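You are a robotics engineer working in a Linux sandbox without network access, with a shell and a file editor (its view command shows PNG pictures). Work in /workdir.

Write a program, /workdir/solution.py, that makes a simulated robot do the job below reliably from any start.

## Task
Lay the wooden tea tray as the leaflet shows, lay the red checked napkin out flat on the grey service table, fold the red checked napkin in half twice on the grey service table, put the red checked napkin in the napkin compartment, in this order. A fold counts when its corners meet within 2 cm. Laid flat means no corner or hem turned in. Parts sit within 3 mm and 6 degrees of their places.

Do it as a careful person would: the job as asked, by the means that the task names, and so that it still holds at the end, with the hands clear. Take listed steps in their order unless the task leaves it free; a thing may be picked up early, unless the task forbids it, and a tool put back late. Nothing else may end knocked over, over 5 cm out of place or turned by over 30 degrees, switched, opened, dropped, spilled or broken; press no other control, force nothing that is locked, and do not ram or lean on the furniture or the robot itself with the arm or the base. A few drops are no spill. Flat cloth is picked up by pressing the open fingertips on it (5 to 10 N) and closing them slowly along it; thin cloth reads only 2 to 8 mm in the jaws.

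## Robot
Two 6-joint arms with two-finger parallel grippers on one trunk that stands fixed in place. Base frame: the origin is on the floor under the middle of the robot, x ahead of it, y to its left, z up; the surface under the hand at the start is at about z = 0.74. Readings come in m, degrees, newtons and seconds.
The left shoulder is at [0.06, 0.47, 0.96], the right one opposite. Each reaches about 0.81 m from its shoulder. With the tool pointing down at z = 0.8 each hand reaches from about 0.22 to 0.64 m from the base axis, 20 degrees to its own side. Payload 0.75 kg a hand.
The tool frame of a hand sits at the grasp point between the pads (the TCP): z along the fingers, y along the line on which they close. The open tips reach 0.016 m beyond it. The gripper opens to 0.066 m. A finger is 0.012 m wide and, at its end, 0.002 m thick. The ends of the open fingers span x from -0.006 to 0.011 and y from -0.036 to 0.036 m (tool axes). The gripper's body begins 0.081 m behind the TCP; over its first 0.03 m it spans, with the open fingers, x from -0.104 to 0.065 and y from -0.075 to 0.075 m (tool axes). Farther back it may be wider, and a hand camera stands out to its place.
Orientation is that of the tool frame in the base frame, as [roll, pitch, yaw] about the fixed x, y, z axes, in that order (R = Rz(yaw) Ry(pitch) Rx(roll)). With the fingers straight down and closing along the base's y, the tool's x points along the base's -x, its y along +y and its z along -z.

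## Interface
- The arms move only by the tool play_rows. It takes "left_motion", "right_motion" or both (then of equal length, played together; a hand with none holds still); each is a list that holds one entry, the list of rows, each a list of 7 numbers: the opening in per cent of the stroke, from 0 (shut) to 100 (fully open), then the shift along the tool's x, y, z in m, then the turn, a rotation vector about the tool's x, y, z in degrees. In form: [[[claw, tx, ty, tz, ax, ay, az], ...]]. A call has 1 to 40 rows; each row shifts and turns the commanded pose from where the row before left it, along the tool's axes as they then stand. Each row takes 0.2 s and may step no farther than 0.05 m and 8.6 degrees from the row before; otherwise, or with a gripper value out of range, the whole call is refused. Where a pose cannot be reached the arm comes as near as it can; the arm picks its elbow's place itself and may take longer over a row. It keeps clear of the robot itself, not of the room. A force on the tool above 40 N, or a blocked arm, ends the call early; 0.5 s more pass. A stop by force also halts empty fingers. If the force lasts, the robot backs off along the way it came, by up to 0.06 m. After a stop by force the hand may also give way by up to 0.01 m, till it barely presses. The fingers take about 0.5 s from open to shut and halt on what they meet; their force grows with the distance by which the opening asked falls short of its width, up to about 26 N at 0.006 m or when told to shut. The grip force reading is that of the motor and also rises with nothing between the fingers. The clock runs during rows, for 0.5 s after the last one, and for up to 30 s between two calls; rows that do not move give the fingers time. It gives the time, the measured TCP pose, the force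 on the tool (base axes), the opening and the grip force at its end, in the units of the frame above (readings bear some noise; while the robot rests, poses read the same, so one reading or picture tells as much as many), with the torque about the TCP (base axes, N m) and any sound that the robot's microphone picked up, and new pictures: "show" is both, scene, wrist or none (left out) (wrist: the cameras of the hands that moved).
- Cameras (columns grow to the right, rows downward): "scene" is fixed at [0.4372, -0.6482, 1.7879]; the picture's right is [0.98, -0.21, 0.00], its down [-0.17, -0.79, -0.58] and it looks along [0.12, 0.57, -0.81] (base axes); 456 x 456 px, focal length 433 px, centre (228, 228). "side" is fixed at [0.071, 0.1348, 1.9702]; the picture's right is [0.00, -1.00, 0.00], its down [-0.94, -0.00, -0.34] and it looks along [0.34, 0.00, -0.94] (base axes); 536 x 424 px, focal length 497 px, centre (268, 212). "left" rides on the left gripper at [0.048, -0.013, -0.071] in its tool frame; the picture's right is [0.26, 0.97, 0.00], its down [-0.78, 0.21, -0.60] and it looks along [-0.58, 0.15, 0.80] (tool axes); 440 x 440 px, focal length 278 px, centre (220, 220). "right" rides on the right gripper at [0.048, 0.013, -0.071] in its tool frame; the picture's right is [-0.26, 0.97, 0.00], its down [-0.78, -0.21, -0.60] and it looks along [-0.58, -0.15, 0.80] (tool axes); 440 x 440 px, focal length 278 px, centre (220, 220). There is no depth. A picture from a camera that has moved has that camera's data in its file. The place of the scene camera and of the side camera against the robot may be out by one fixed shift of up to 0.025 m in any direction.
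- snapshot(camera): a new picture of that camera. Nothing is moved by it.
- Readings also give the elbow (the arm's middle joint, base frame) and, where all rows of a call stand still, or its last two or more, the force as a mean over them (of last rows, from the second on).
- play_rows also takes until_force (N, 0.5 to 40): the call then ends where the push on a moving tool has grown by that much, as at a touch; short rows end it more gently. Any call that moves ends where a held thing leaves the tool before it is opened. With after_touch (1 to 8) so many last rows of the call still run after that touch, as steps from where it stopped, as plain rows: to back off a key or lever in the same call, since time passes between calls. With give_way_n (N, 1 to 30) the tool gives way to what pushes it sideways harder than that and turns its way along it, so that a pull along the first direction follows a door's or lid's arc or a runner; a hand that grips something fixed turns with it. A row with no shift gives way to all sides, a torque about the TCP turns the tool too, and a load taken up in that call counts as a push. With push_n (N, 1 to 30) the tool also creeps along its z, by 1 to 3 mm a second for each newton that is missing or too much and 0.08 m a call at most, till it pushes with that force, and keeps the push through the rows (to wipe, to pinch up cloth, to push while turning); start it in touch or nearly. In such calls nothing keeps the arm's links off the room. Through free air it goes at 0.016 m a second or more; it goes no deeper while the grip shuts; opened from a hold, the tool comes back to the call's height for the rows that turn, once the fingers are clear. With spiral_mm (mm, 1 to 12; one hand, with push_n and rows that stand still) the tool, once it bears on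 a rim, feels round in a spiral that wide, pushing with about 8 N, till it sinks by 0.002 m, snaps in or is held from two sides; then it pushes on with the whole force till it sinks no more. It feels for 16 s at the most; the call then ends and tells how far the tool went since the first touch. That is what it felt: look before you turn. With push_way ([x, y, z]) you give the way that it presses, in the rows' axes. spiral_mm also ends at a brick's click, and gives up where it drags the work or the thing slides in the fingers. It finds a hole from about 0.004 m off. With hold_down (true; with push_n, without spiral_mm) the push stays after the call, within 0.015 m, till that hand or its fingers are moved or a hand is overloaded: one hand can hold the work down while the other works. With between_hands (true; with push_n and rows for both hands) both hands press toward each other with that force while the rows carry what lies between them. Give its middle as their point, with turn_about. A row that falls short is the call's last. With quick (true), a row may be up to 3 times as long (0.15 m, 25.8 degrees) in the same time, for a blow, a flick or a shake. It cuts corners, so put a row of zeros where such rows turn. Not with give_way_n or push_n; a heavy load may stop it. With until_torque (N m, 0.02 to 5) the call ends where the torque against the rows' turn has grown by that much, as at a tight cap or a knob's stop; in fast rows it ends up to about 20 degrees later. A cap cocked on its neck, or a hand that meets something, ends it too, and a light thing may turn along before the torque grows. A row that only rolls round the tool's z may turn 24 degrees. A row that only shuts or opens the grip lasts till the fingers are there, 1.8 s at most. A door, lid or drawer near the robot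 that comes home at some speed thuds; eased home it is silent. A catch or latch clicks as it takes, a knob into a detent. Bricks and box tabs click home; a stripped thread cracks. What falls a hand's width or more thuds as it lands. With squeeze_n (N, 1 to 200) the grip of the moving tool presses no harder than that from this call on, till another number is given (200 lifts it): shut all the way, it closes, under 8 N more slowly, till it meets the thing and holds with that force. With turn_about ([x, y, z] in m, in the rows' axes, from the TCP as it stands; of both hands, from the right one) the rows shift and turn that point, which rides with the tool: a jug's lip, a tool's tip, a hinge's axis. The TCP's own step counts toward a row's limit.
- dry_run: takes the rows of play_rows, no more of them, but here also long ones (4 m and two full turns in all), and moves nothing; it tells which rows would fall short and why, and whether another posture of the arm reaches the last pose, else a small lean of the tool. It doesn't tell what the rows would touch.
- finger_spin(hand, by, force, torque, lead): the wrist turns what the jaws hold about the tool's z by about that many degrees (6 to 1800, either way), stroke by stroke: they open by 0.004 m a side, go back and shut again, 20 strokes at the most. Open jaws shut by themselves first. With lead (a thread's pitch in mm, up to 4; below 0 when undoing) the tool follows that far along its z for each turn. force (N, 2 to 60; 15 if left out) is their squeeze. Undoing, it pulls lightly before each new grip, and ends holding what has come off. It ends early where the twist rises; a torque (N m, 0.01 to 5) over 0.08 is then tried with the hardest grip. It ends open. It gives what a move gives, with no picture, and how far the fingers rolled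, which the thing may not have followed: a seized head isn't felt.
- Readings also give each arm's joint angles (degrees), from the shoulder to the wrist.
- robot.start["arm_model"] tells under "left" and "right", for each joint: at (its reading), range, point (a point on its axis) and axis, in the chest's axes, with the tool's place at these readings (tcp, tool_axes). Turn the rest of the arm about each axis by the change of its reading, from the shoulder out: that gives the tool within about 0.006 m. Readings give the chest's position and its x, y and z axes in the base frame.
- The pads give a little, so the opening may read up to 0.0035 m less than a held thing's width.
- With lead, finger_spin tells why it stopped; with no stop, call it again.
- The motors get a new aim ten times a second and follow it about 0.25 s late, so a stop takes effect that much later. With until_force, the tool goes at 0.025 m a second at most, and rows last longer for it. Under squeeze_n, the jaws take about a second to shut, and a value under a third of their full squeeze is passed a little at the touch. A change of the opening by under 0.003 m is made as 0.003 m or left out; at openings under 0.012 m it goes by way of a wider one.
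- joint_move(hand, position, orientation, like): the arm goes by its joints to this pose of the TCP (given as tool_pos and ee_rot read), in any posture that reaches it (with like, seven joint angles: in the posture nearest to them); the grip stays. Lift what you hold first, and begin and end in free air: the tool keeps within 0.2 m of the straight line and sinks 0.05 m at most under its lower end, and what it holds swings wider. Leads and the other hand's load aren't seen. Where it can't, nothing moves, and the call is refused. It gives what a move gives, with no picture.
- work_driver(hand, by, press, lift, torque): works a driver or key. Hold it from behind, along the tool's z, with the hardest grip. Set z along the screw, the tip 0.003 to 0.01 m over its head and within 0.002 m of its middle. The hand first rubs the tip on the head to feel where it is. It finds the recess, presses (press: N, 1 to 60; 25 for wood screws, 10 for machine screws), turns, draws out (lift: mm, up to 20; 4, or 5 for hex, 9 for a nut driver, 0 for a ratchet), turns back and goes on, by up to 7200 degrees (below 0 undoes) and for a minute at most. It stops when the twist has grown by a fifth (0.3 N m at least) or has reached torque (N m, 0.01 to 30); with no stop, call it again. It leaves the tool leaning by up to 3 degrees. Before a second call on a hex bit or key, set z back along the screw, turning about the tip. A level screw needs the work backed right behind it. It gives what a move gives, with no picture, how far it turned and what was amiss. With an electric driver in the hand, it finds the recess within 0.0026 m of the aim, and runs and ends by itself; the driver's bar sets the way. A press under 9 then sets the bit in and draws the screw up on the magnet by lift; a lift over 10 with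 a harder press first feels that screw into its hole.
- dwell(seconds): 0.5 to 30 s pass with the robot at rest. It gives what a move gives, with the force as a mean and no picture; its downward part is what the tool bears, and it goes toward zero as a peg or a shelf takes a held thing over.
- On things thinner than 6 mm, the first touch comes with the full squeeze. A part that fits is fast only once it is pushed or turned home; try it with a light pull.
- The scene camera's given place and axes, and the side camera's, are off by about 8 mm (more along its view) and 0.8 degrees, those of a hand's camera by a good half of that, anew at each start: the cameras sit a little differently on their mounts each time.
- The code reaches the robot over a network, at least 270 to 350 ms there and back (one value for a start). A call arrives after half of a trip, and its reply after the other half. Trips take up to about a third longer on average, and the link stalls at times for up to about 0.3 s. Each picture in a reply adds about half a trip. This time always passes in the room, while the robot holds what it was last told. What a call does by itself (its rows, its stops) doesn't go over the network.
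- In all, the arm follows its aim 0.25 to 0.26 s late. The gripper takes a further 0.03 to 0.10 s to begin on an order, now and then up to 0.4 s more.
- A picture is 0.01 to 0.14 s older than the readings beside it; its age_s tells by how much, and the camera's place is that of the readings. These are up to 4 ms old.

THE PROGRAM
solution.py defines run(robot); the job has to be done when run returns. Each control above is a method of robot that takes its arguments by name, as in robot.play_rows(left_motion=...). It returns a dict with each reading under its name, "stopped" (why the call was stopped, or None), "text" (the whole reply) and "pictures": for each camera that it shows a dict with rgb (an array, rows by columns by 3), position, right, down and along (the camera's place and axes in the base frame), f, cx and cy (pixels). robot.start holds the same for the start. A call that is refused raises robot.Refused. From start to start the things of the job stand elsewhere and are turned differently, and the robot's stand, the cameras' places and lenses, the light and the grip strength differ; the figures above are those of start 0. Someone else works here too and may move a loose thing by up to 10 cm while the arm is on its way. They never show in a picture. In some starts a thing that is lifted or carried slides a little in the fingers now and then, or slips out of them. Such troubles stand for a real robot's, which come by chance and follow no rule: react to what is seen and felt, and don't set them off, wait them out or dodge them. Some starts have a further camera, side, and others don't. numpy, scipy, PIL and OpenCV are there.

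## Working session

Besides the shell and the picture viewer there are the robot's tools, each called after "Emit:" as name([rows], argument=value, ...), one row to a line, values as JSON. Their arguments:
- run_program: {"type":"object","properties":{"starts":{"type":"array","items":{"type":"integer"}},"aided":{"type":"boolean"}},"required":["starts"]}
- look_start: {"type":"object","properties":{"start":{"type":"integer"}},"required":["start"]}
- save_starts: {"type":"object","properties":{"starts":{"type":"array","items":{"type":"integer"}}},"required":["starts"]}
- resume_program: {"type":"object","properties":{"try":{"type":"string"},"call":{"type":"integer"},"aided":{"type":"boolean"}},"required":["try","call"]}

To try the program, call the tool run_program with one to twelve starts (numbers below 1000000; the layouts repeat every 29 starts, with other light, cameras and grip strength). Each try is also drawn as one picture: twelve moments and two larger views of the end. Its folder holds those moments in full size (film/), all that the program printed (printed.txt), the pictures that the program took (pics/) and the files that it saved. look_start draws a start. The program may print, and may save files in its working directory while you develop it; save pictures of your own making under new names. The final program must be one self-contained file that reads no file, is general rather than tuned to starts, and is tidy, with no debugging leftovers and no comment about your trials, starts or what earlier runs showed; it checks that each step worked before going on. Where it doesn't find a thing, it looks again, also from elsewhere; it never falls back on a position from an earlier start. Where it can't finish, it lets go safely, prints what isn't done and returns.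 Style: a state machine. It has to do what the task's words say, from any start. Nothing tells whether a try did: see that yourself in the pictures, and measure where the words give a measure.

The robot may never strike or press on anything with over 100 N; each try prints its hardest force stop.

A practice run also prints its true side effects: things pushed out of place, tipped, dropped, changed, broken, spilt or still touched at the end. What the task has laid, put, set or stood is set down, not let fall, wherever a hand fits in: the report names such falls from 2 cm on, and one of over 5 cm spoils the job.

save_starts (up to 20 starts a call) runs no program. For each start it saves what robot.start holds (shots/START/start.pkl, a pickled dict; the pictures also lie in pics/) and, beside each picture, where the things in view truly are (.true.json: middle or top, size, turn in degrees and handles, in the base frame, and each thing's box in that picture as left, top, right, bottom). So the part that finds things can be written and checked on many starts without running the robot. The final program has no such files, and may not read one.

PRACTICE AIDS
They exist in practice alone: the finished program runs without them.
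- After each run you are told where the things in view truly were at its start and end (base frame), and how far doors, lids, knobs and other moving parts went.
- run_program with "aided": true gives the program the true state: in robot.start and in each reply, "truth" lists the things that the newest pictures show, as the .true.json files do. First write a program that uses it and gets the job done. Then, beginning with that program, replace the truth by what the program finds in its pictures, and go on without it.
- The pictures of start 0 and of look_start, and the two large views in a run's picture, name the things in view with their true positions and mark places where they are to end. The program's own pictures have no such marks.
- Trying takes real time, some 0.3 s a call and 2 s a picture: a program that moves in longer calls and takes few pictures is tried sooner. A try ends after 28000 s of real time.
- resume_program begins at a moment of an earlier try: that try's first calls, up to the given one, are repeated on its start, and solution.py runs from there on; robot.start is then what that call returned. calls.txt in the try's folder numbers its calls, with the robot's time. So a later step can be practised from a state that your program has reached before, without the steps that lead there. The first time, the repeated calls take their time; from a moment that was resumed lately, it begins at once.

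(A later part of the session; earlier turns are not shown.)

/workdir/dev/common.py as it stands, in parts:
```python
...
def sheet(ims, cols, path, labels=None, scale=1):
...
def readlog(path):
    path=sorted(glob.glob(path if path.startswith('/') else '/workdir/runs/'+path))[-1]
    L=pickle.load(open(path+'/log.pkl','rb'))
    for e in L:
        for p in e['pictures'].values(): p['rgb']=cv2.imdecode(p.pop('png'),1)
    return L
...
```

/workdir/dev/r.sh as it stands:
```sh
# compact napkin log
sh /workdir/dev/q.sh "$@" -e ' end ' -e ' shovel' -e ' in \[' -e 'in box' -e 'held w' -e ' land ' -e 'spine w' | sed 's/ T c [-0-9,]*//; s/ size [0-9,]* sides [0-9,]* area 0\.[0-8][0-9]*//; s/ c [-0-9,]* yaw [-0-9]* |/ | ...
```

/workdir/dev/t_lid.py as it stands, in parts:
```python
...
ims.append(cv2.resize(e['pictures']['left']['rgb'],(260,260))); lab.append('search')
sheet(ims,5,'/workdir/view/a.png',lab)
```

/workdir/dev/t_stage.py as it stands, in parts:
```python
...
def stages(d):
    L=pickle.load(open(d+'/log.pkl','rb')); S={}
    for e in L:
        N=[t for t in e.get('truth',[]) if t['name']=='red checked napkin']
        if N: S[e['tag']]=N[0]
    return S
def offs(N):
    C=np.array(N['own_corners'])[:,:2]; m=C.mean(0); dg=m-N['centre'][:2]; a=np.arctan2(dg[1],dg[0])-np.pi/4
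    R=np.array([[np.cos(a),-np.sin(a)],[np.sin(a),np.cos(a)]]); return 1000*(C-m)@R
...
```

Emit:
run_program(starts=[215,217,218,221,224,228,230,231,203,207,209,212], aided=true)

```text
start 215: the program ran to its end; ended at 289 s after 122 calls; force stops 0; side effects: none; picture: runs/041_start215/film.png
truly, at the start (base frame, m): small steel teapot middle [0.331, 0.482, 0.78], turned 155.0 degrees; tea infuser middle [0.491, 0.341, 0.764], turned 35.0 degrees; teapot lid middle [0.369, 0.279, 0.755], turned -64.0 degrees; clay cup middle [0.28, 0.373, 0.771], turned -2.0 degrees; red checked napkin middle [0.395, 0.083, 0.74], its own corners [[0.233, 0.255, 0.741], [0.226, -0.068, 0.741], [0.548, -0.082, 0.741], [0.556, 0.241, 0.741]], 100% lying open; grey service table top [0.52, 0.09, 0.74], turned -90.0 degrees; napkin compartment top [0.319, -0.255, 0.746], turned -90.0 degrees; wooden tea tray middle [0.388, -0.255, 0.753], turned -90.0 degrees; tea tray leaflet middle [0.727, -0.086, 0.873], turned -83.0 degrees
truly, at the end (base frame, m): small steel teapot middle [0.331, 0.482, 0.78], turned 155.0 degrees; tea infuser middle [0.491, 0.341, 0.764], turned 35.0 degrees; teapot lid middle [0.369, 0.279, 0.755], turned -64.0 degrees; clay cup middle [0.28, 0.373, 0.771], turned -2.0 degrees; red checked napkin middle [0.326, -0.275, 0.751], its own corners [[0.254, -0.194, 0.747], [0.245, -0.198, 0.749], [0.246, -0.197, 0.748], [0.25, -0.208, 0.748]], 26% lying open; grey service table top [0.52, 0.09, 0.74], turned -90.0 degrees; napkin compartment top [0.319, -0.255, 0.746], turned -90.0 degrees; wooden tea tray middle [0.388, -0.255, 0.753], turned -90.0 degrees
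Done. | real 680

start 217: the program ran to its end; ended at 255 s after 109 calls; force stops 0; side effects: none; picture: runs/041_start217/film.png
truly, at the start (base frame, m): small steel teapot middle [0.459, 0.448, 0.78], turned -82.0 degrees; tea infuser middle [0.294, 0.391, 0.764], turned 102.0 degrees; teapot lid middle [0.433, 0.311, 0.755], turned 35.0 degrees; clay cup middle [0.323, 0.486, 0.771], turned -23.0 degrees; red checked napkin middle [0.386, 0.087, 0.74], its own corners [[0.193, 0.219, 0.729], [0.252, -0.097, 0.741], [0.57, -0.041, 0.741], [0.509, 0.276, 0.741]], 100% lying open; grey service table top [0.57, 0.09, 0.74], turned -90.0 degrees; napkin compartment top [0.369, -0.255, 0.746], turned -90.0 degrees; wooden tea tray middle [0.438, -0.255, 0.753], turned -90.0 degrees; tea tray leaflet middle [0.756, -0.062, 0.873], turned -95.0 degrees
truly, at the end (base frame, m): small steel teapot middle [0.459, 0.448, 0.78], turned -82.0 degrees; tea infuser middle [0.294, 0.391, 0.764], turned 102.0 degrees; teapot lid middle [0.433, 0.311, 0.755], turned 35.0 degrees; clay cup middle [0.323, 0.486, 0.771], turned -23.0 degrees; red checked napkin middle [0.375, -0.261, 0.75], its own corners [[0.466, -0.19, 0.747], [0.445, -0.195, 0.75], [0.448, -0.185, 0.748], [0.456, -0.184, 0.747]], 27% lying open; grey service table top [0.57, 0.09, 0.74], turned -90.0 degrees; napkin compartment top [0.369, -0.255, 0.746], turned -90.0 degrees; wooden tea tray middle [0.438, -0.255, 0.753], turned -90.0 degrees
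Done. | real 601

start 218: the program ran to its end; ended at 252 s after 108 calls; force stops 0; side effects: none; picture: runs/041_start218/film.png
truly, at the start (base frame, m): small steel teapot middle [0.591, 0.38, 0.78], turned -140.0 degrees; tea infuser middle [0.345, 0.328, 0.764], turned -103.0 degrees; teapot lid middle [0.457, 0.404, 0.755], turned -177.0 degrees; clay cup middle [0.439, 0.546, 0.771], turned 44.0 degrees; red checked napkin middle [0.467, 0.069, 0.74], its own corners [[0.267, 0.196, 0.741], [0.339, -0.119, 0.741], [0.655, -0.053, 0.746], [0.583, 0.262, 0.741]], 100% lying open; grey service table top [0.57, 0.09, 0.74], turned -90.0 degrees; napkin compartment top [0.369, -0.255, 0.746], turned -90.0 degrees; wooden tea tray middle [0.438, -0.255, 0.753], turned -90.0 degrees
truly, at the end (base frame, m): small steel teapot middle [0.591, 0.38, 0.78], turned -140.0 degrees; tea infuser middle [0.345, 0.328, 0.764], turned -103.0 degrees; teapot lid middle [0.457, 0.404, 0.755], turned -177.0 degrees; clay cup middle [0.439, 0.546, 0.771], turned 44.0 degrees; red checked napkin middle [0.373, -0.261, 0.749], its own corners [[0.463, -0.19, 0.747], [0.439, -0.194, 0.75], [0.444, -0.183, 0.748], [0.452, -0.184, 0.747]], 27% lying open; grey service table top [0.57, 0.09, 0.74], turned -90.0 degrees; napkin compartment top [0.369, -0.255, 0.746], turned -90.0 degrees; wooden tea tray middle [0.438, -0.255, 0.753], turned -90.0 degrees
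Done. | real 633

start 221: the program ran to its end; ended at 278 s after 117 calls; force stops 0; side effects: none; picture: runs/041_start221/film.png
truly, at the start (base frame, m): small steel teapot middle [0.497, 0.481, 0.78], turned 83.0 degrees; tea infuser middle [0.475, 0.278, 0.764], turned 87.0 degrees; teapot lid middle [0.439, 0.614, 0.755], turned -130.0 degrees; clay cup middle [0.295, 0.311, 0.771], turned -60.0 degrees; red checked napkin middle [0.394, 0.062, 0.74], its own corners [[0.315, 0.284, 0.741], [0.189, -0.007, 0.715], [0.465, -0.132, 0.771], [0.604, 0.142, 0.741]], 100% lying open; grey service table top [0.57, 0.09, 0.74], turned -90.0 degrees; napkin compartment top [0.369, -0.255, 0.746], turned -90.0 degrees; wooden tea tray middle [0.438, -0.255, 0.753], turned -90.0 degrees
truly, at the end (base frame, m): small steel teapot middle [0.497, 0.481, 0.78], turned 83.0 degrees; tea infuser middle [0.475, 0.278, 0.764], turned 87.0 degrees; teapot lid middle [0.439, 0.614, 0.755], turned -130.0 degrees; clay cup middle [0.295, 0.311, 0.771], turned -60.0 degrees; red checked napkin middle [0.375, -0.259, 0.751], its own corners [[0.459, -0.183, 0.747], [0.441, -0.184, 0.75], [0.448, -0.184, 0.749], [0.451, -0.183, 0.748]], 25% lying open; grey service table top [0.57, 0.09, 0.74], turned -90.0 degrees; napkin compartment top [0.369, -0.255, 0.746], turned -90.0 degrees; wooden tea tray middle [0.438, -0.255, 0.753], turned -90.0 degrees
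Done. | real 653

start 224: the program ran to its end; ended at 256 s after 107 calls; force stops 0; side effects: none; picture: runs/041_start224/film.png
truly, at the start (base frame, m): small steel teapot middle [0.551, 0.509, 0.78], turned -7.0 degrees; tea infuser middle [0.471, 0.34, 0.764], turned 47.0 degrees; teapot lid middle [0.632, 0.29, 0.755], turned 68.0 degrees; clay cup middle [0.289, 0.48, 0.771], turned 123.0 degrees; red checked napkin middle [0.452, 0.127, 0.74], its own corners [[0.279, 0.287, 0.741], [0.294, -0.035, 0.741], [0.617, -0.027, 0.741], [0.602, 0.296, 0.741]], 100% lying open; grey service table top [0.57, 0.09, 0.74], turned -90.0 degrees; napkin compartment top [0.369, -0.255, 0.746], turned -90.0 degrees; wooden tea tray middle [0.438, -0.255, 0.753], turned -90.0 degrees
truly, at the end (base frame, m): small steel teapot middle [0.551, 0.509, 0.78], turned -7.0 degrees; tea infuser middle [0.471, 0.34, 0.764], turned 47.0 degrees; teapot lid middle [0.632, 0.29, 0.755], turned 68.0 degrees; clay cup middle [0.289, 0.48, 0.771], turned 123.0 degrees; red checked napkin middle [0.377, -0.262, 0.749], its own corners [[0.464, -0.186, 0.747], [0.448, -0.187, 0.75], [0.449, -0.186, 0.749], [0.453, -0.185, 0.748]], 27% lying open; grey service table top [0.57, 0.09, 0.74], turned -90.0 degrees; napkin compartment top [0.369, -0.255, 0.746], turned -90.0 degrees; wooden tea tray middle [0.438, -0.255, 0.753], turned -90.0 degrees
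Done. | real 611

start 228: the program ran to its end; ended at 265 s after 117 calls; force stops 0; side effects: none; picture: runs/041_start228/film.png
truly, at the start (base frame, m): small steel teapot middle [0.621, 0.435, 0.78], turned 65.0 degrees; tea infuser middle [0.486, 0.323, 0.764], turned 172.0 degrees; teapot lid middle [0.316, 0.312, 0.755], turned 99.0 degrees; clay cup middle [0.493, 0.578, 0.771], turned -99.0 degrees; red checked napkin middle [0.468, 0.088, 0.74], its own corners [[0.337, 0.285, 0.741], [0.276, -0.032, 0.741], [0.592, -0.1, 0.741], [0.653, 0.217, 0.741]], 100% lying open; grey service table top [0.57, 0.09, 0.74], turned -90.0 degrees; napkin compartment top [0.369, -0.255, 0.746], turned -90.0 degrees; wooden tea tray middle [0.438, -0.255, 0.753], turned -90.0 degrees
truly, at the end (base frame, m): small steel teapot middle [0.621, 0.435, 0.78], turned 65.0 degrees; tea infuser middle [0.486, 0.323, 0.764], turned 172.0 degrees; teapot lid middle [0.316, 0.312, 0.755], turned 99.0 degrees; clay cup middle [0.493, 0.578, 0.771], turned -99.0 degrees; red checked napkin middle [0.369, -0.271, 0.75], its own corners [[0.452, -0.193, 0.747], [0.433, -0.202, 0.75], [0.437, -0.191, 0.749], [0.446, -0.19, 0.748]], 27% lying open; grey service table top [0.57, 0.09, 0.74], turned -90.0 degrees; napkin compartment top [0.369, -0.255, 0.746], turned -90.0 degrees; wooden tea tray middle [0.438, -0.255, 0.753], turned -90.0 degrees
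Done. | real 669

start 230: the program ran to its end; ended at 256 s after 107 calls; force stops 0; side effects: none; picture: runs/041_start230/film.png
truly, at the start (base frame, m): small steel teapot middle [0.645, 0.434, 0.78], turned -173.0 degrees; tea infuser middle [0.492, 0.446, 0.764], turned -17.0 degrees; teapot lid middle [0.299, 0.42, 0.755], turned -92.0 degrees; clay cup middle [0.571, 0.315, 0.771], turned 63.0 degrees; red checked napkin middle [0.411, 0.093, 0.74], its own corners [[0.216, 0.228, 0.741], [0.276, -0.09, 0.741], [0.595, -0.036, 0.741], [0.535, 0.281, 0.741]], 100% lying open; grey service table top [0.57, 0.09, 0.74], turned -90.0 degrees; napkin compartment top [0.369, -0.255, 0.746], turned -90.0 degrees; wooden tea tray middle [0.438, -0.255, 0.753], turned -90.0 degrees
truly, at the end (base frame, m): small steel teapot middle [0.645, 0.434, 0.78], turned -173.0 degrees; tea infuser middle [0.492, 0.446, 0.764], turned -17.0 degrees; teapot lid middle [0.299, 0.42, 0.755], turned -92.0 degrees; clay cup middle [0.571, 0.315, 0.771], turned 63.0 degrees; red checked napkin middle [0.371, -0.256, 0.752], its own corners [[0.454, -0.184, 0.747], [0.437, -0.188, 0.75], [0.447, -0.181, 0.748], [0.45, -0.182, 0.747]], 26% lying open; grey service table top [0.57, 0.09, 0.74], turned -90.0 degrees; napkin compartment top [0.369, -0.255, 0.746], turned -90.0 degrees; wooden tea tray middle [0.438, -0.255, 0.753], turned -90.0 degrees
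Done. | real 610

start 231: the program ran to its end; ended at 461 s after 197 calls; force stops 0; side effects: none; picture: runs/041_start231/film.png
truly, at the start (base frame, m): small steel teapot middle [0.592, 0.358, 0.78], turned -107.0 degrees; tea infuser middle [0.626, 0.217, 0.764], turned 9.0 degrees; teapot lid middle [0.415, 0.261, 0.755], turned -173.0 degrees; clay cup middle [0.378, 0.404, 0.771], turned 146.0 degrees; red checked napkin middle [0.478, 0.005, 0.74], its own corners [[0.278, 0.13, 0.741], [0.352, -0.184, 0.746], [0.668, -0.116, 0.741], [0.594, 0.198, 0.741]], 100% lying open; grey service table top [0.62, 0.04, 0.74], turned -90.0 degrees; napkin compartment top [0.419, -0.305, 0.746], turned -90.0 degrees; wooden tea tray middle [0.488, -0.305, 0.753], turned -90.0 degrees
truly, at the end (base frame, m): small steel teapot middle [0.592, 0.358, 0.78], turned -107.0 degrees; tea infuser middle [0.626, 0.217, 0.764], turned 9.0 degrees; teapot lid middle [0.415, 0.261, 0.755], turned -173.0 degrees; clay cup middle [0.378, 0.404, 0.771], turned 146.0 degrees; red checked napkin middle [0.413, -0.315, 0.753], its own corners [[0.447, -0.235, 0.747], [0.481, -0.233, 0.749], [0.487, -0.233, 0.747], [0.476, -0.232, 0.747]], 24% lying open; grey service table top [0.62, 0.04, 0.74], turned -90.0 degrees; napkin compartment top [0.417, -0.301, 0.746], turned -91.0 degrees; wooden tea tray middle [0.486, -0.301, 0.753], turned -91.0 degrees
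Done. | real 915

start 203: the program ran to its end; ended at 288 s after 117 calls; force stops 0; side effects: none; picture: runs/041_start203/film.png
truly, at the start (base frame, m): small steel teapot middle [0.478, 0.561, 0.78], turned -167.0 degrees; tea infuser middle [0.414, 0.401, 0.764], turned 21.0 degrees; teapot lid middle [0.389, 0.273, 0.755], turned -89.0 degrees; clay cup middle [0.594, 0.275, 0.771], turned 3.0 degrees; red checked napkin middle [0.438, 0.042, 0.74], its own corners [[0.287, 0.223, 0.741], [0.26, -0.099, 0.741], [0.582, -0.131, 0.741], [0.608, 0.191, 0.741]], 100% lying open; grey service table top [0.57, 0.09, 0.74], turned -90.0 degrees; napkin compartment top [0.369, -0.255, 0.746], turned -90.0 degrees; wooden tea tray middle [0.438, -0.255, 0.753], turned -90.0 degrees
truly, at the end (base frame, m): small steel teapot middle [0.478, 0.561, 0.78], turned -167.0 degrees; tea infuser middle [0.414, 0.401, 0.764], turned 21.0 degrees; teapot lid middle [0.389, 0.273, 0.755], turned -89.0 degrees; clay cup middle [0.594, 0.275, 0.771], turned 3.0 degrees; red checked napkin middle [0.37, -0.262, 0.75], its own corners [[0.452, -0.184, 0.747], [0.44, -0.184, 0.75], [0.438, -0.186, 0.749], [0.445, -0.184, 0.748]], 27% lying open; grey service table top [0.57, 0.09, 0.74], turned -90.0 degrees; napkin compartment top [0.369, -0.255, 0.746], turned -90.0 degrees; wooden tea tray middle [0.438, -0.255, 0.753], turned -90.0 degrees
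Done. | real 684

start 207: the program ran to its end; ended at 252 s after 106 calls; force stops 0; side effects: none; picture: runs/041_start207/film.png
truly, at the start (base frame, m): small steel teapot middle [0.674, 0.226, 0.78], turned 164.0 degrees; tea infuser middle [0.432, 0.202, 0.764], turned 110.0 degrees; teapot lid middle [0.312, 0.279, 0.755], turned -58.0 degrees; clay cup middle [0.292, 0.39, 0.771], turned -156.0 degrees; red checked napkin middle [0.374, 0.016, 0.74], its own corners [[0.199, 0.174, 0.741], [0.218, -0.148, 0.741], [0.541, -0.136, 0.741], [0.522, 0.187, 0.741]], 100% lying open; grey service table top [0.52, 0.04, 0.74], turned -90.0 degrees; napkin compartment top [0.319, -0.305, 0.746], turned -90.0 degrees; wooden tea tray middle [0.388, -0.305, 0.753], turned -90.0 degrees; tea tray leaflet middle [0.714, -0.095, 0.873], turned -101.0 degrees
truly, at the end (base frame, m): small steel teapot middle [0.674, 0.226, 0.78], turned 164.0 degrees; tea infuser middle [0.515, 0.203, 0.764], turned 109.0 degrees; teapot lid middle [0.312, 0.279, 0.755], turned -58.0 degrees; clay cup middle [0.292, 0.39, 0.771], turned -156.0 degrees; red checked napkin middle [0.318, -0.319, 0.751], its own corners [[0.391, -0.24, 0.747], [0.385, -0.243, 0.749], [0.392, -0.237, 0.748], [0.386, -0.24, 0.747]], 26% lying open; grey service table top [0.52, 0.04, 0.74], turned -90.0 degrees; napkin compartment top [0.319, -0.305, 0.746], turned -90.0 degrees; wooden tea tray middle [0.388, -0.305, 0.753], turned -90.0 degrees
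Done. | real 614

start 209: the program ran to its end; ended at 201 s after 80 calls; force stops 0; side effects: none; picture: runs/041_start209/film.png
truly, at the start (base frame, m): small steel teapot middle [0.632, 0.411, 0.78], turned -107.0 degrees; tea infuser middle [0.369, 0.424, 0.764], turned -143.0 degrees; teapot lid middle [0.504, 0.427, 0.755], turned -7.0 degrees; clay cup middle [0.445, 0.268, 0.771], turned -31.0 degrees; red checked napkin middle [0.382, 0.054, 0.74], its own corners [[0.22, 0.226, 0.741], [0.213, -0.097, 0.74], [0.536, -0.111, 0.741], [0.543, 0.212, 0.741]], 100% lying open; grey service table top [0.57, 0.09, 0.74], turned -90.0 degrees; napkin compartment top [0.369, -0.255, 0.746], turned -90.0 degrees; wooden tea tray middle [0.438, -0.255, 0.753], turned -90.0 degrees
truly, at the end (base frame, m): small steel teapot middle [0.632, 0.411, 0.78], turned -107.0 degrees; tea infuser middle [0.369, 0.424, 0.764], turned -143.0 degrees; teapot lid middle [0.504, 0.427, 0.755], turned -7.0 degrees; clay cup middle [0.445, 0.268, 0.771], turned -31.0 degrees; red checked napkin middle [0.418, 0.115, 0.748], its own corners [[0.48, 0.0, 0.741], [0.485, 0.012, 0.741], [0.545, 0.143, 0.741], [0.452, 0.168, 0.741]], 35% lying open; grey service table top [0.57, 0.09, 0.74], turned -90.0 degrees; napkin compartment top [0.369, -0.255, 0.746], turned -90.0 degrees; wooden tea tray middle [0.438, -0.255, 0.753], turned -90.0 degrees
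Not done: fold the napkin twice; put the napkin in its compartment | real 407

start 212: the program ran to its end; ended at 297 s after 132 calls; force stops 0; side effects: none; picture: runs/041_start212/film.png
truly, at the start (base frame, m): small steel teapot middle [0.533, 0.534, 0.78], turned -125.0 degrees; tea infuser middle [0.425, 0.307, 0.764], turned 35.0 degrees; teapot lid middle [0.285, 0.337, 0.755], turned 0.0 degrees; clay cup middle [0.36, 0.516, 0.771], turned 153.0 degrees; red checked napkin middle [0.439, 0.065, 0.74], its own corners [[0.236, 0.186, 0.741], [0.317, -0.126, 0.741], [0.631, -0.052, 0.741], [0.55, 0.261, 0.741]], 100% lying open; grey service table top [0.57, 0.09, 0.74], turned -90.0 degrees; napkin compartment top [0.369, -0.255, 0.746], turned -90.0 degrees; wooden tea tray middle [0.438, -0.255, 0.753], turned -90.0 degrees
truly, at the end (base frame, m): small steel teapot middle [0.533, 0.534, 0.78], turned -125.0 degrees; tea infuser middle [0.425, 0.307, 0.764], turned 35.0 degrees; teapot lid middle [0.285, 0.337, 0.755], turned 0.0 degrees; clay cup middle [0.36, 0.516, 0.771], turned 153.0 degrees; red checked napkin middle [0.374, -0.26, 0.749], its own corners [[0.456, -0.182, 0.747], [0.444, -0.185, 0.75], [0.446, -0.184, 0.749], [0.451, -0.182, 0.747]], 27% lying open; grey service table top [0.57, 0.09, 0.74], turned -90.0 degrees; napkin compartment top [0.369, -0.255, 0.746], turned -90.0 degrees; wooden tea tray middle [0.438, -0.255, 0.753], turned -90.0 degrees
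Done. | real 675
```

```bash
cd /workdir/dev; python3 score.py 041 | sed 's/pot.*z [-0-9,]* |//' | cut -c1-190; python3 - <<'E'
from t_stage import *
np.set_printoptions(precision=1,suppress=True)
A=[];Z=[]
tags=['check_second_fold','check_turn','stow0','stow1','stow2','stow3','stow4','check_napkin']
for s in (217,218,221,224,228,230,203,207,212):
    S=stages(f'/workdir/runs/041_start{s}')
    if all(t in S for t in tags): A.append([offs(S[t]) for t in tags]); Z.append([np.array(S[t]['own_corners'])[:,2].mean() for t in tags])
A=np.array(A); o=[0,3,2,1]; print(len(A))
for k,t in enumerate(tags):
    X=A[:,k]; print('%18s'%t,'a',X.mean(0)[o,0],'b',X.mean(0)[o,1],'0-1 a',X[:,0,0]-X[:,1,0],'%.1f'%(X[:,0,0]-X[:,1,0]).mean(),'z %.3f'%np.mean(Z,0)[k])
E
for s in 209 215 231; do echo == $s; sed -n '/top 1[0-9] open 0.5/,$p' ../runs/041_start$s/out.txt | grep -v "stow[0-9]" | cut -c1-150 | head -40; done
```

```text
203 L0  F1 -7,5 | -2,5 | F2 8 > 8 > 8 > 7 > 6 > 7 > 12 > 14 > 14 | 6,3 | 3,-1 | 4,-3 > -7,0 | -2,-2 | 7,2 | box 0,-6 -15,-28 | st 19,-26 | drags 0 nudges 0
207 L4  F1 -8,4 | -2,5 | F2 9 > 9 > 11 > 10 > 10 > 9 > 10 > 9 | -4,5 | 5,3 | -6,-4 > -5,0 | 7,6 | -6,-3 | box -2,-14 -16,-21 | st 18,-26 | drags 1 nudges 0
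209 L6  F1 -8,14 | -8,12 | F2 170 > 170 > 170 | -168,-28 | -131,60 | -25,-93 > -168,-28 | -131,60 | -25,-93 | box | st 18,-25 | drags 1 nudges 0
      check_second_fold: the napkin doesn't lie folded x 3
      Not done: fold the napkin twice; put the napkin  x 1
212 L9  F1 -7,1 | 5,5 | F2 15 > 16 > 17 > 12 > 11 > 9 > 11 > 14 > 13 | -2,7 | 7,1 | 1,-5 > -5,0 | 2,1 | 5,2 | box 5,-7 -11,-28 | st 18,-27 | drags 1 nudges 0
215 L12  F1 -7,4 | 0,4 | F2 13 > 13 > 12 > 13 > 13 > 13 > 18 > 15 > 15 | -12,3 | 4,-2 | -13,0 > -4,-14 | 1,1 | 4,-11 | box 7,-19 -9,-16 | st 19,-22 | drags 1 nudges 0
217 L14  F1 -10,5 | -3,6 | F2 13 > 11 > 16 > 18 > 18 > 21 > 21 > 22 | -9,8 | 2,2 | -1,-2 > -10,6 | 3,10 | 8,1 | box 3,-7 -9,-23 | st 18,-26 | drags 1 nudges 0
218 L15  F1 -10,2 | 5,5 | F2 15 > 15 > 17 > 18 > 22 > 25 > 26 > 25 | -5,8 | 7,3 | -1,-5 > -11,6 | 5,11 | 8,-1 | box 4,-10 -9,-23 | st 19,-27 | drags 1 nudges 0
221 L18  F1 -7,9 | -3,6 | F2 12 > 13 > 12 > 12 > 12 > 17 > 18 > 18 | -6,6 | 6,4 | -2,-3 > -8,0 | 7,0 | 3,1 | box 5,-5 -13,-30 | st 19,-26 | drags 2 nudges 0
224 L21  F1 -5,6 | -5,6 | F2 14 > 15 > 13 > 12 > 11 > 17 > 17 > 16 | -7,6 | 1,2 | 1,-5 > -11,1 | 1,1 | 4,1 | box 6,-5 -9,-26 | st 18,-25 | drags 1 nudges 0
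228 L25  F1 -4,3 | 1,7 | F2 14 > 13 > 14 > 13 > 12 > 15 > 14 > 21 | -3,8 | 6,4 | 3,-2 > -6,3 | 4,11 | 9,1 | box -5,-17 -9,-19 | st 19,-25 | drags 1 nudges 0
230 L27  F1 -9,4 | 0,5 | F2 16 > 16 > 15 > 15 > 15 > 17 > 18 > 18 | -1,2 | 14,-3 | 0,-1 > -4,2 | 10,7 | 3,-1 | box 0,-3 -17,-29 | st 20,-26 | drags 1 nudges 0
231 L28  F1 -6,-5 | 6,1 | F2 43 > 41 > 41 > 41 > 41 > 42 > 40 > 40 | 32,9 | 10,4 | -10,-2 > 29,3 | 6,0 | -11,1 | box -5,-11 -11,-29 | st 17,-25 | drags 8 nudges 0
      check_flat: the napkin doesn't lie flat x 1
9
 check_second_fold a [ 3.9  0.5  0.6 -5. ] b [-5.7  0.2  3.5  1.9] 0-1 a [10.  11.2 10.   9.1 11.9 14.9  0.9  2.5  9.9] 8.9 z 0.742
        check_turn a [ 4.7 -0.2  0.2 -4.7] b [-5.5  0.8  3.7  1. ] 0-1 a [ 6.9 11.8 10.8 10.8 11.6 15.   3.8  1.7 11.9] 9.4 z 0.742
             stow0 a [ 5.9  0.4 -1.  -5.3] b [-2.4  2.5  2.6 -2.7] 0-1 a [16.8 16.9 12.  11.1 11.  13.7  4.   6.   9. ] 11.2 z 0.742
             stow1 a [ 6.5  0.7 -1.6 -5.7] b [-1.7  2.3  2.  -2.6] 0-1 a [17.8 21.8 11.9 11.  12.  14.8  5.   6.   9.1] 12.2 z 0.742
             stow2 a [ 8.3  0.9 -2.6 -6.7] b [ 0.6  1.2  0.7 -2.5] 0-1 a [19.4 24.4 16.7 15.8 14.  16.4 11.9  5.8 10.8] 15.0 z 0.769
             stow3 a [ 8.7  1.3 -2.8 -7.2] b [-0.   1.9  1.4 -3.3] 0-1 a [19.7 24.8 18.  16.9 14.  16.9 13.   6.2 13. ] 15.8 z 0.748
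             stow4 a [ 8.9  1.4 -3.1 -7.2] b [-0.1  1.9  1.6 -3.4] 0-1 a [20.8 23.9 18.  16.  19.2 16.9 12.   6.2 12. ] 16.1 z 0.748
      check_napkin a [ 8.9  1.4 -3.1 -7.2] b [-0.1  1.9  1.6 -3.4] 0-1 a [20.8 23.9 18.  16.  19.2 16.9 12.   6.2 12. ] 16.1 z 0.748
== 209
  saw2 c 373,58 yaw 0 size 166,336 sides 165,339,146,312 area 0.499 hid 0.00 | T c 376,59 top 18 open 0.52 -8,14 | -8,12
   end left reach 4.0 strip 25.0 offset 2.8 1
   end right reach 6.0 strip 5.5 offset 4.3 1
   land -3.5 1.6
   land 3.3 1.0
   land 1.0 -0.4
   balanced 0.5 -1.0 along 0.5 1.2 (4, 20)
   shut w 17 31 drift -1.8 -0.3
   stripes 18,-25
   held w 17 14
  saw3 c 431,106 yaw -1 size 220,216 sides 170,162,156,194 area 0.322 hid 0.00 | T c 418,115 top 33 open 0.35 -168,-28 | -131,60 | -25,-93 MAX 170
check_second_fold: the napkin doesn't lie folded twice
  saw3 c 430,105 yaw -1 size 220,216 sides 182,155,157,199 area 0.323 hid 0.00 | T c 418,115 top 33 open 0.35 -168,-28 | -131,60 | -25,-93 MAX 170
check_second_fold: the napkin doesn't lie folded twice
  saw3 c 431,105 yaw -1 size 220,217 sides 180,158,157,196 area 0.323 hid 0.00 | T c 418,115 top 33 open 0.35 -168,-28 | -131,60 | -25,-93 MAX 170
check_second_fold: the napkin doesn't lie folded twice
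Not done: fold the napkin twice; put the napkin in its compartment
== 215
  saw2 c 373,64 yaw 0 size 169,328 sides 163,328,161,314 area 0.499 hid 0.00 | T c 375,63 top 15 open 0.53 -7,4 | 0,4
   end left reach 4.0 strip 19.5 offset 1.0 1
   end right reach 10.5 strip 13.5 offset 1.8 1
   land 0.0 -0.5
   balanced -0.5 0.7 along -0.5 -0.7 (4, 20)
   shut w 36 26 drift -1.3 0.2
   stripes 19,-22
   held w 22 24
  saw2 c 376,87 yaw 2 size 160,170 sides 157,169,162,159 area 0.241 hid 0.00 | T c 373,87 top 33 open 0.26 -12,3 | 4,-2 | -13,0 MAX 13
  tray 1.00 [[0.5, 0.4, -0.2], [0.4, 0.4, -0.3]]
  saw2 c 325,78 yaw 18 size 158,170 sides 159,163,149,158 area 0.235 hid 0.00 | T c 326,75 top 28 open 0.27 0,-12 | 0,5 | 4,-12 MAX 13
  saw2 c 315,75 yaw 0 size 168,164 sides 160,156,164,151 area 0.242 hid 0.00 | T c 320,75 top 27 open 0.26 11,-4 | -3,2 | 12,0 MAX 12
   shovel True gap 21 fw 5 [-0.   -0.07 -1.  ] [-0.   -1.    0.07]
   in [ 6.6 15.7  1.3]
   spine w 36
  saw2 c 323,-276 yaw 0 size 168,162 sides 165,160,162,164 area 0.245 hid 0.00 | T c 326,-275 top 34 open 0.26 -4,-14 | 1,1 | 4,-11 MAX 15
  in box 7,-19 tray 2,2
  beyond -9,-16 folded True
Done.
== 231
  saw2 c 395,61 yaw 1 size 171,321 sides 160,323,159,307 area 0.486 hid 0.00 | T c 395,60 top 15 open 0.51 -6,-5 | 6,1
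   end left reach -0.5 strip 21.0 offset -0.2 1
   end right reach 12.0 strip 16.0 offset -1.5 1
   land 1.3 0.5
   land -0.2 -1.2
   balanced -0.2 1.7 along 0.4 2.0 (4, 22)
   shut w 16 20 drift -0.6 0.8
   stripes 17,-25
   held w 16 20
  saw2 c 399,73 yaw -1 size 167,166 sides 154,165,161,160 area 0.242 hid 0.00 | T c 392,78 top 32 open 0.26 32,9 | 10,4 | -10,-2 MAX 43
  tray 1.00 [[-2.4, 2.3, 0.2], [-0.8, 2.3, 0.4]]
  saw2 c 412,25 yaw -5 size 158,165 sides 158,147,159,158 area 0.225 hid 0.00 | T c 409,23 top 33 open 0.26 -6,31 | -1,9 | 0,-10 MAX 41
   shovel True gap 22 fw -14 [-0.   -0.07 -1.  ] [-0.   -1.    0.07]
   in [7.1 9.8 0.4]
   spine w 24
  saw2 c 414,-312 yaw 1 size 164,156 sides 157,151,149,160 area 0.214 hid 0.00 | T c 413,-315 top 48 open 0.24 29,3 | 6,0 | -11,1 MAX 40
  in box -5,-11 tray -2,1
  beyond -11,-29 folded True
Done.
```

```bash
cd /workdir/dev; sed -n '1,/top 15 open 0.5/p' ../runs/041_start231/out.txt | cut -c1-150 | sed 's/ hid 0.0. | T c [0-9,-]*//; s/size [0-9,]* //'; head -12 ../runs/041_start209/out.txt | cut -c1-150; cat > t_w.py <<'E'
from common import *
import sys
ims=[];lab=[]
for a in sys.argv[1:]:
    d,t,c,k=a.split(':'); L=readlog(d.replace('/','_start')); es=[e for e in L if e['tag']==t and c in e['pictures']]
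    for j in k.split(','):
        im=es[int(j)]['pictures'][c]['rgb']; ims.append(np.clip(im*(110/max(im.mean(),40))**.7,0,255).astype(np.uint8)); lab.append(f'{d} {t} {j}')
sheet(ims,3,'/workdir/view/a.png',lab)
E
python3 t_w.py 041/231:check_flat:right:0,5,-1 041/231:check_flat:left:-1 041/209:check_first_fold:left:0 041/217:check_first_fold:left:0
```

```text
  saw10 c 479,4 yaw 12 sides 326,320,322,324 area 0.993 top 6 open 1.0 sides 323,323,323,323
   drag left -131,135 0 by 25,25
   drag right -111,-135 -20 by -40,8
  saw10 c 467,-13 yaw 7 sides 319,300,293,324 area 0.939 top 12 open 0.99 sides 318,315,279,324
   drag left 111,135 20 by 28,-1
   drag right -131,-135 -20 by -29,6
  saw6 c 451,-23 yaw 4 sides 311,277,273,316 area 0.854 top 17 open 0.91 sides 308,296,246,315
   drag left 111,135 20 by 38,18
   drag right -131,-135 -10 by -16,4
  saw10 c 449,-28 yaw 3 sides 312,269,269,310 area 0.829 top 24 open 0.88 sides 310,292,236,315
   drag left 111,135 20 by 36,28
   drag right 131,-86 30 by 46,13
  saw6 c 484,-14 yaw 4 sides 313,293,274,323 area 0.884 top 16 open 0.93 sides 311,301,278,322
check_flat: the napkin doesn't lie flat
  saw6 c 484,-15 yaw 4 sides 313,290,282,322 area 0.884 top 16 open 0.93 sides 311,301,278,322
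   drag left -131,135 0 by -11,43
   drag right -131,-135 -20 by -39,7
  saw6 c 453,-12 yaw -3 sides 317,307,285,315 area 0.906 top 12 open 0.95 sides 315,315,283,316
   drag left 111,135 20 by 14,19
   drag right 111,-111 20 by 43,8
  saw6 c 474,-8 yaw 3 sides 319,306,307,321 area 0.924 top 8 open 0.98 sides 317,307,309,320
   drag left -131,135 0 by 1,24
   drag right -131,-135 -10 by -12,6
  saw6 c 470,-1 yaw -0 sides 320,317,312,317 area 0.936 top 8 open 0.98 sides 318,316,311,317
   drag left -131,135 0 by -2,2
   drag right 131,-111 30 by 12,-6
  saw6 c 471,0 yaw 0 sides 319,312,317,322 area 0.942 top 7 open 0.99 sides 317,312,314,321
   end left reach 7.0 strip 3.0 offset 7.3 1
   end right reach 15.0 strip 25.0 offset -0.7 1
   land -1.1 -3.1
   land 0.1 1.2
   shut w 24 20 drift -1.4 -0.7
  saw2 c 395,61 yaw 1 sides 160,323,159,307 area 0.486 top 15 open 0.51 -6,-5 | 6,1
  saw10 c 380,51 yaw -3 size 335,329 sides 324,323,327,323 area 0.996 hid 0.01 | T c 382,54 top 2 open 1.0 sides 323,323,323,323
   drag left 131,135 0 by 34,1
   drag right 131,-111 20 by 41,1
  saw6 c 414,49 yaw -2 size 336,328 sides 324,326,327,323 area 0.995 hid 0.00 | T c 417,53 top 2 open 1.0 sides 322,324,323,321
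   end left reach 8.5 strip 3.0 offset 4.5 1
   end right reach 19.5 strip 25.0 offset -6.5 1
   land -0.4 -1.4
   shut w 17 24 drift -0.5 -1.0
  saw2 c 373,58 yaw 0 size 166,336 sides 165,339,146,312 area 0.499 hid 0.00 | T c 376,59 top 18 open 0.52 -8,14 | -8,12
   end left reach 4.0 strip 25.0 offset 2.8 1
   end right reach 6.0 strip 5.5 offset 4.3 1
   land -3.5 1.6
```

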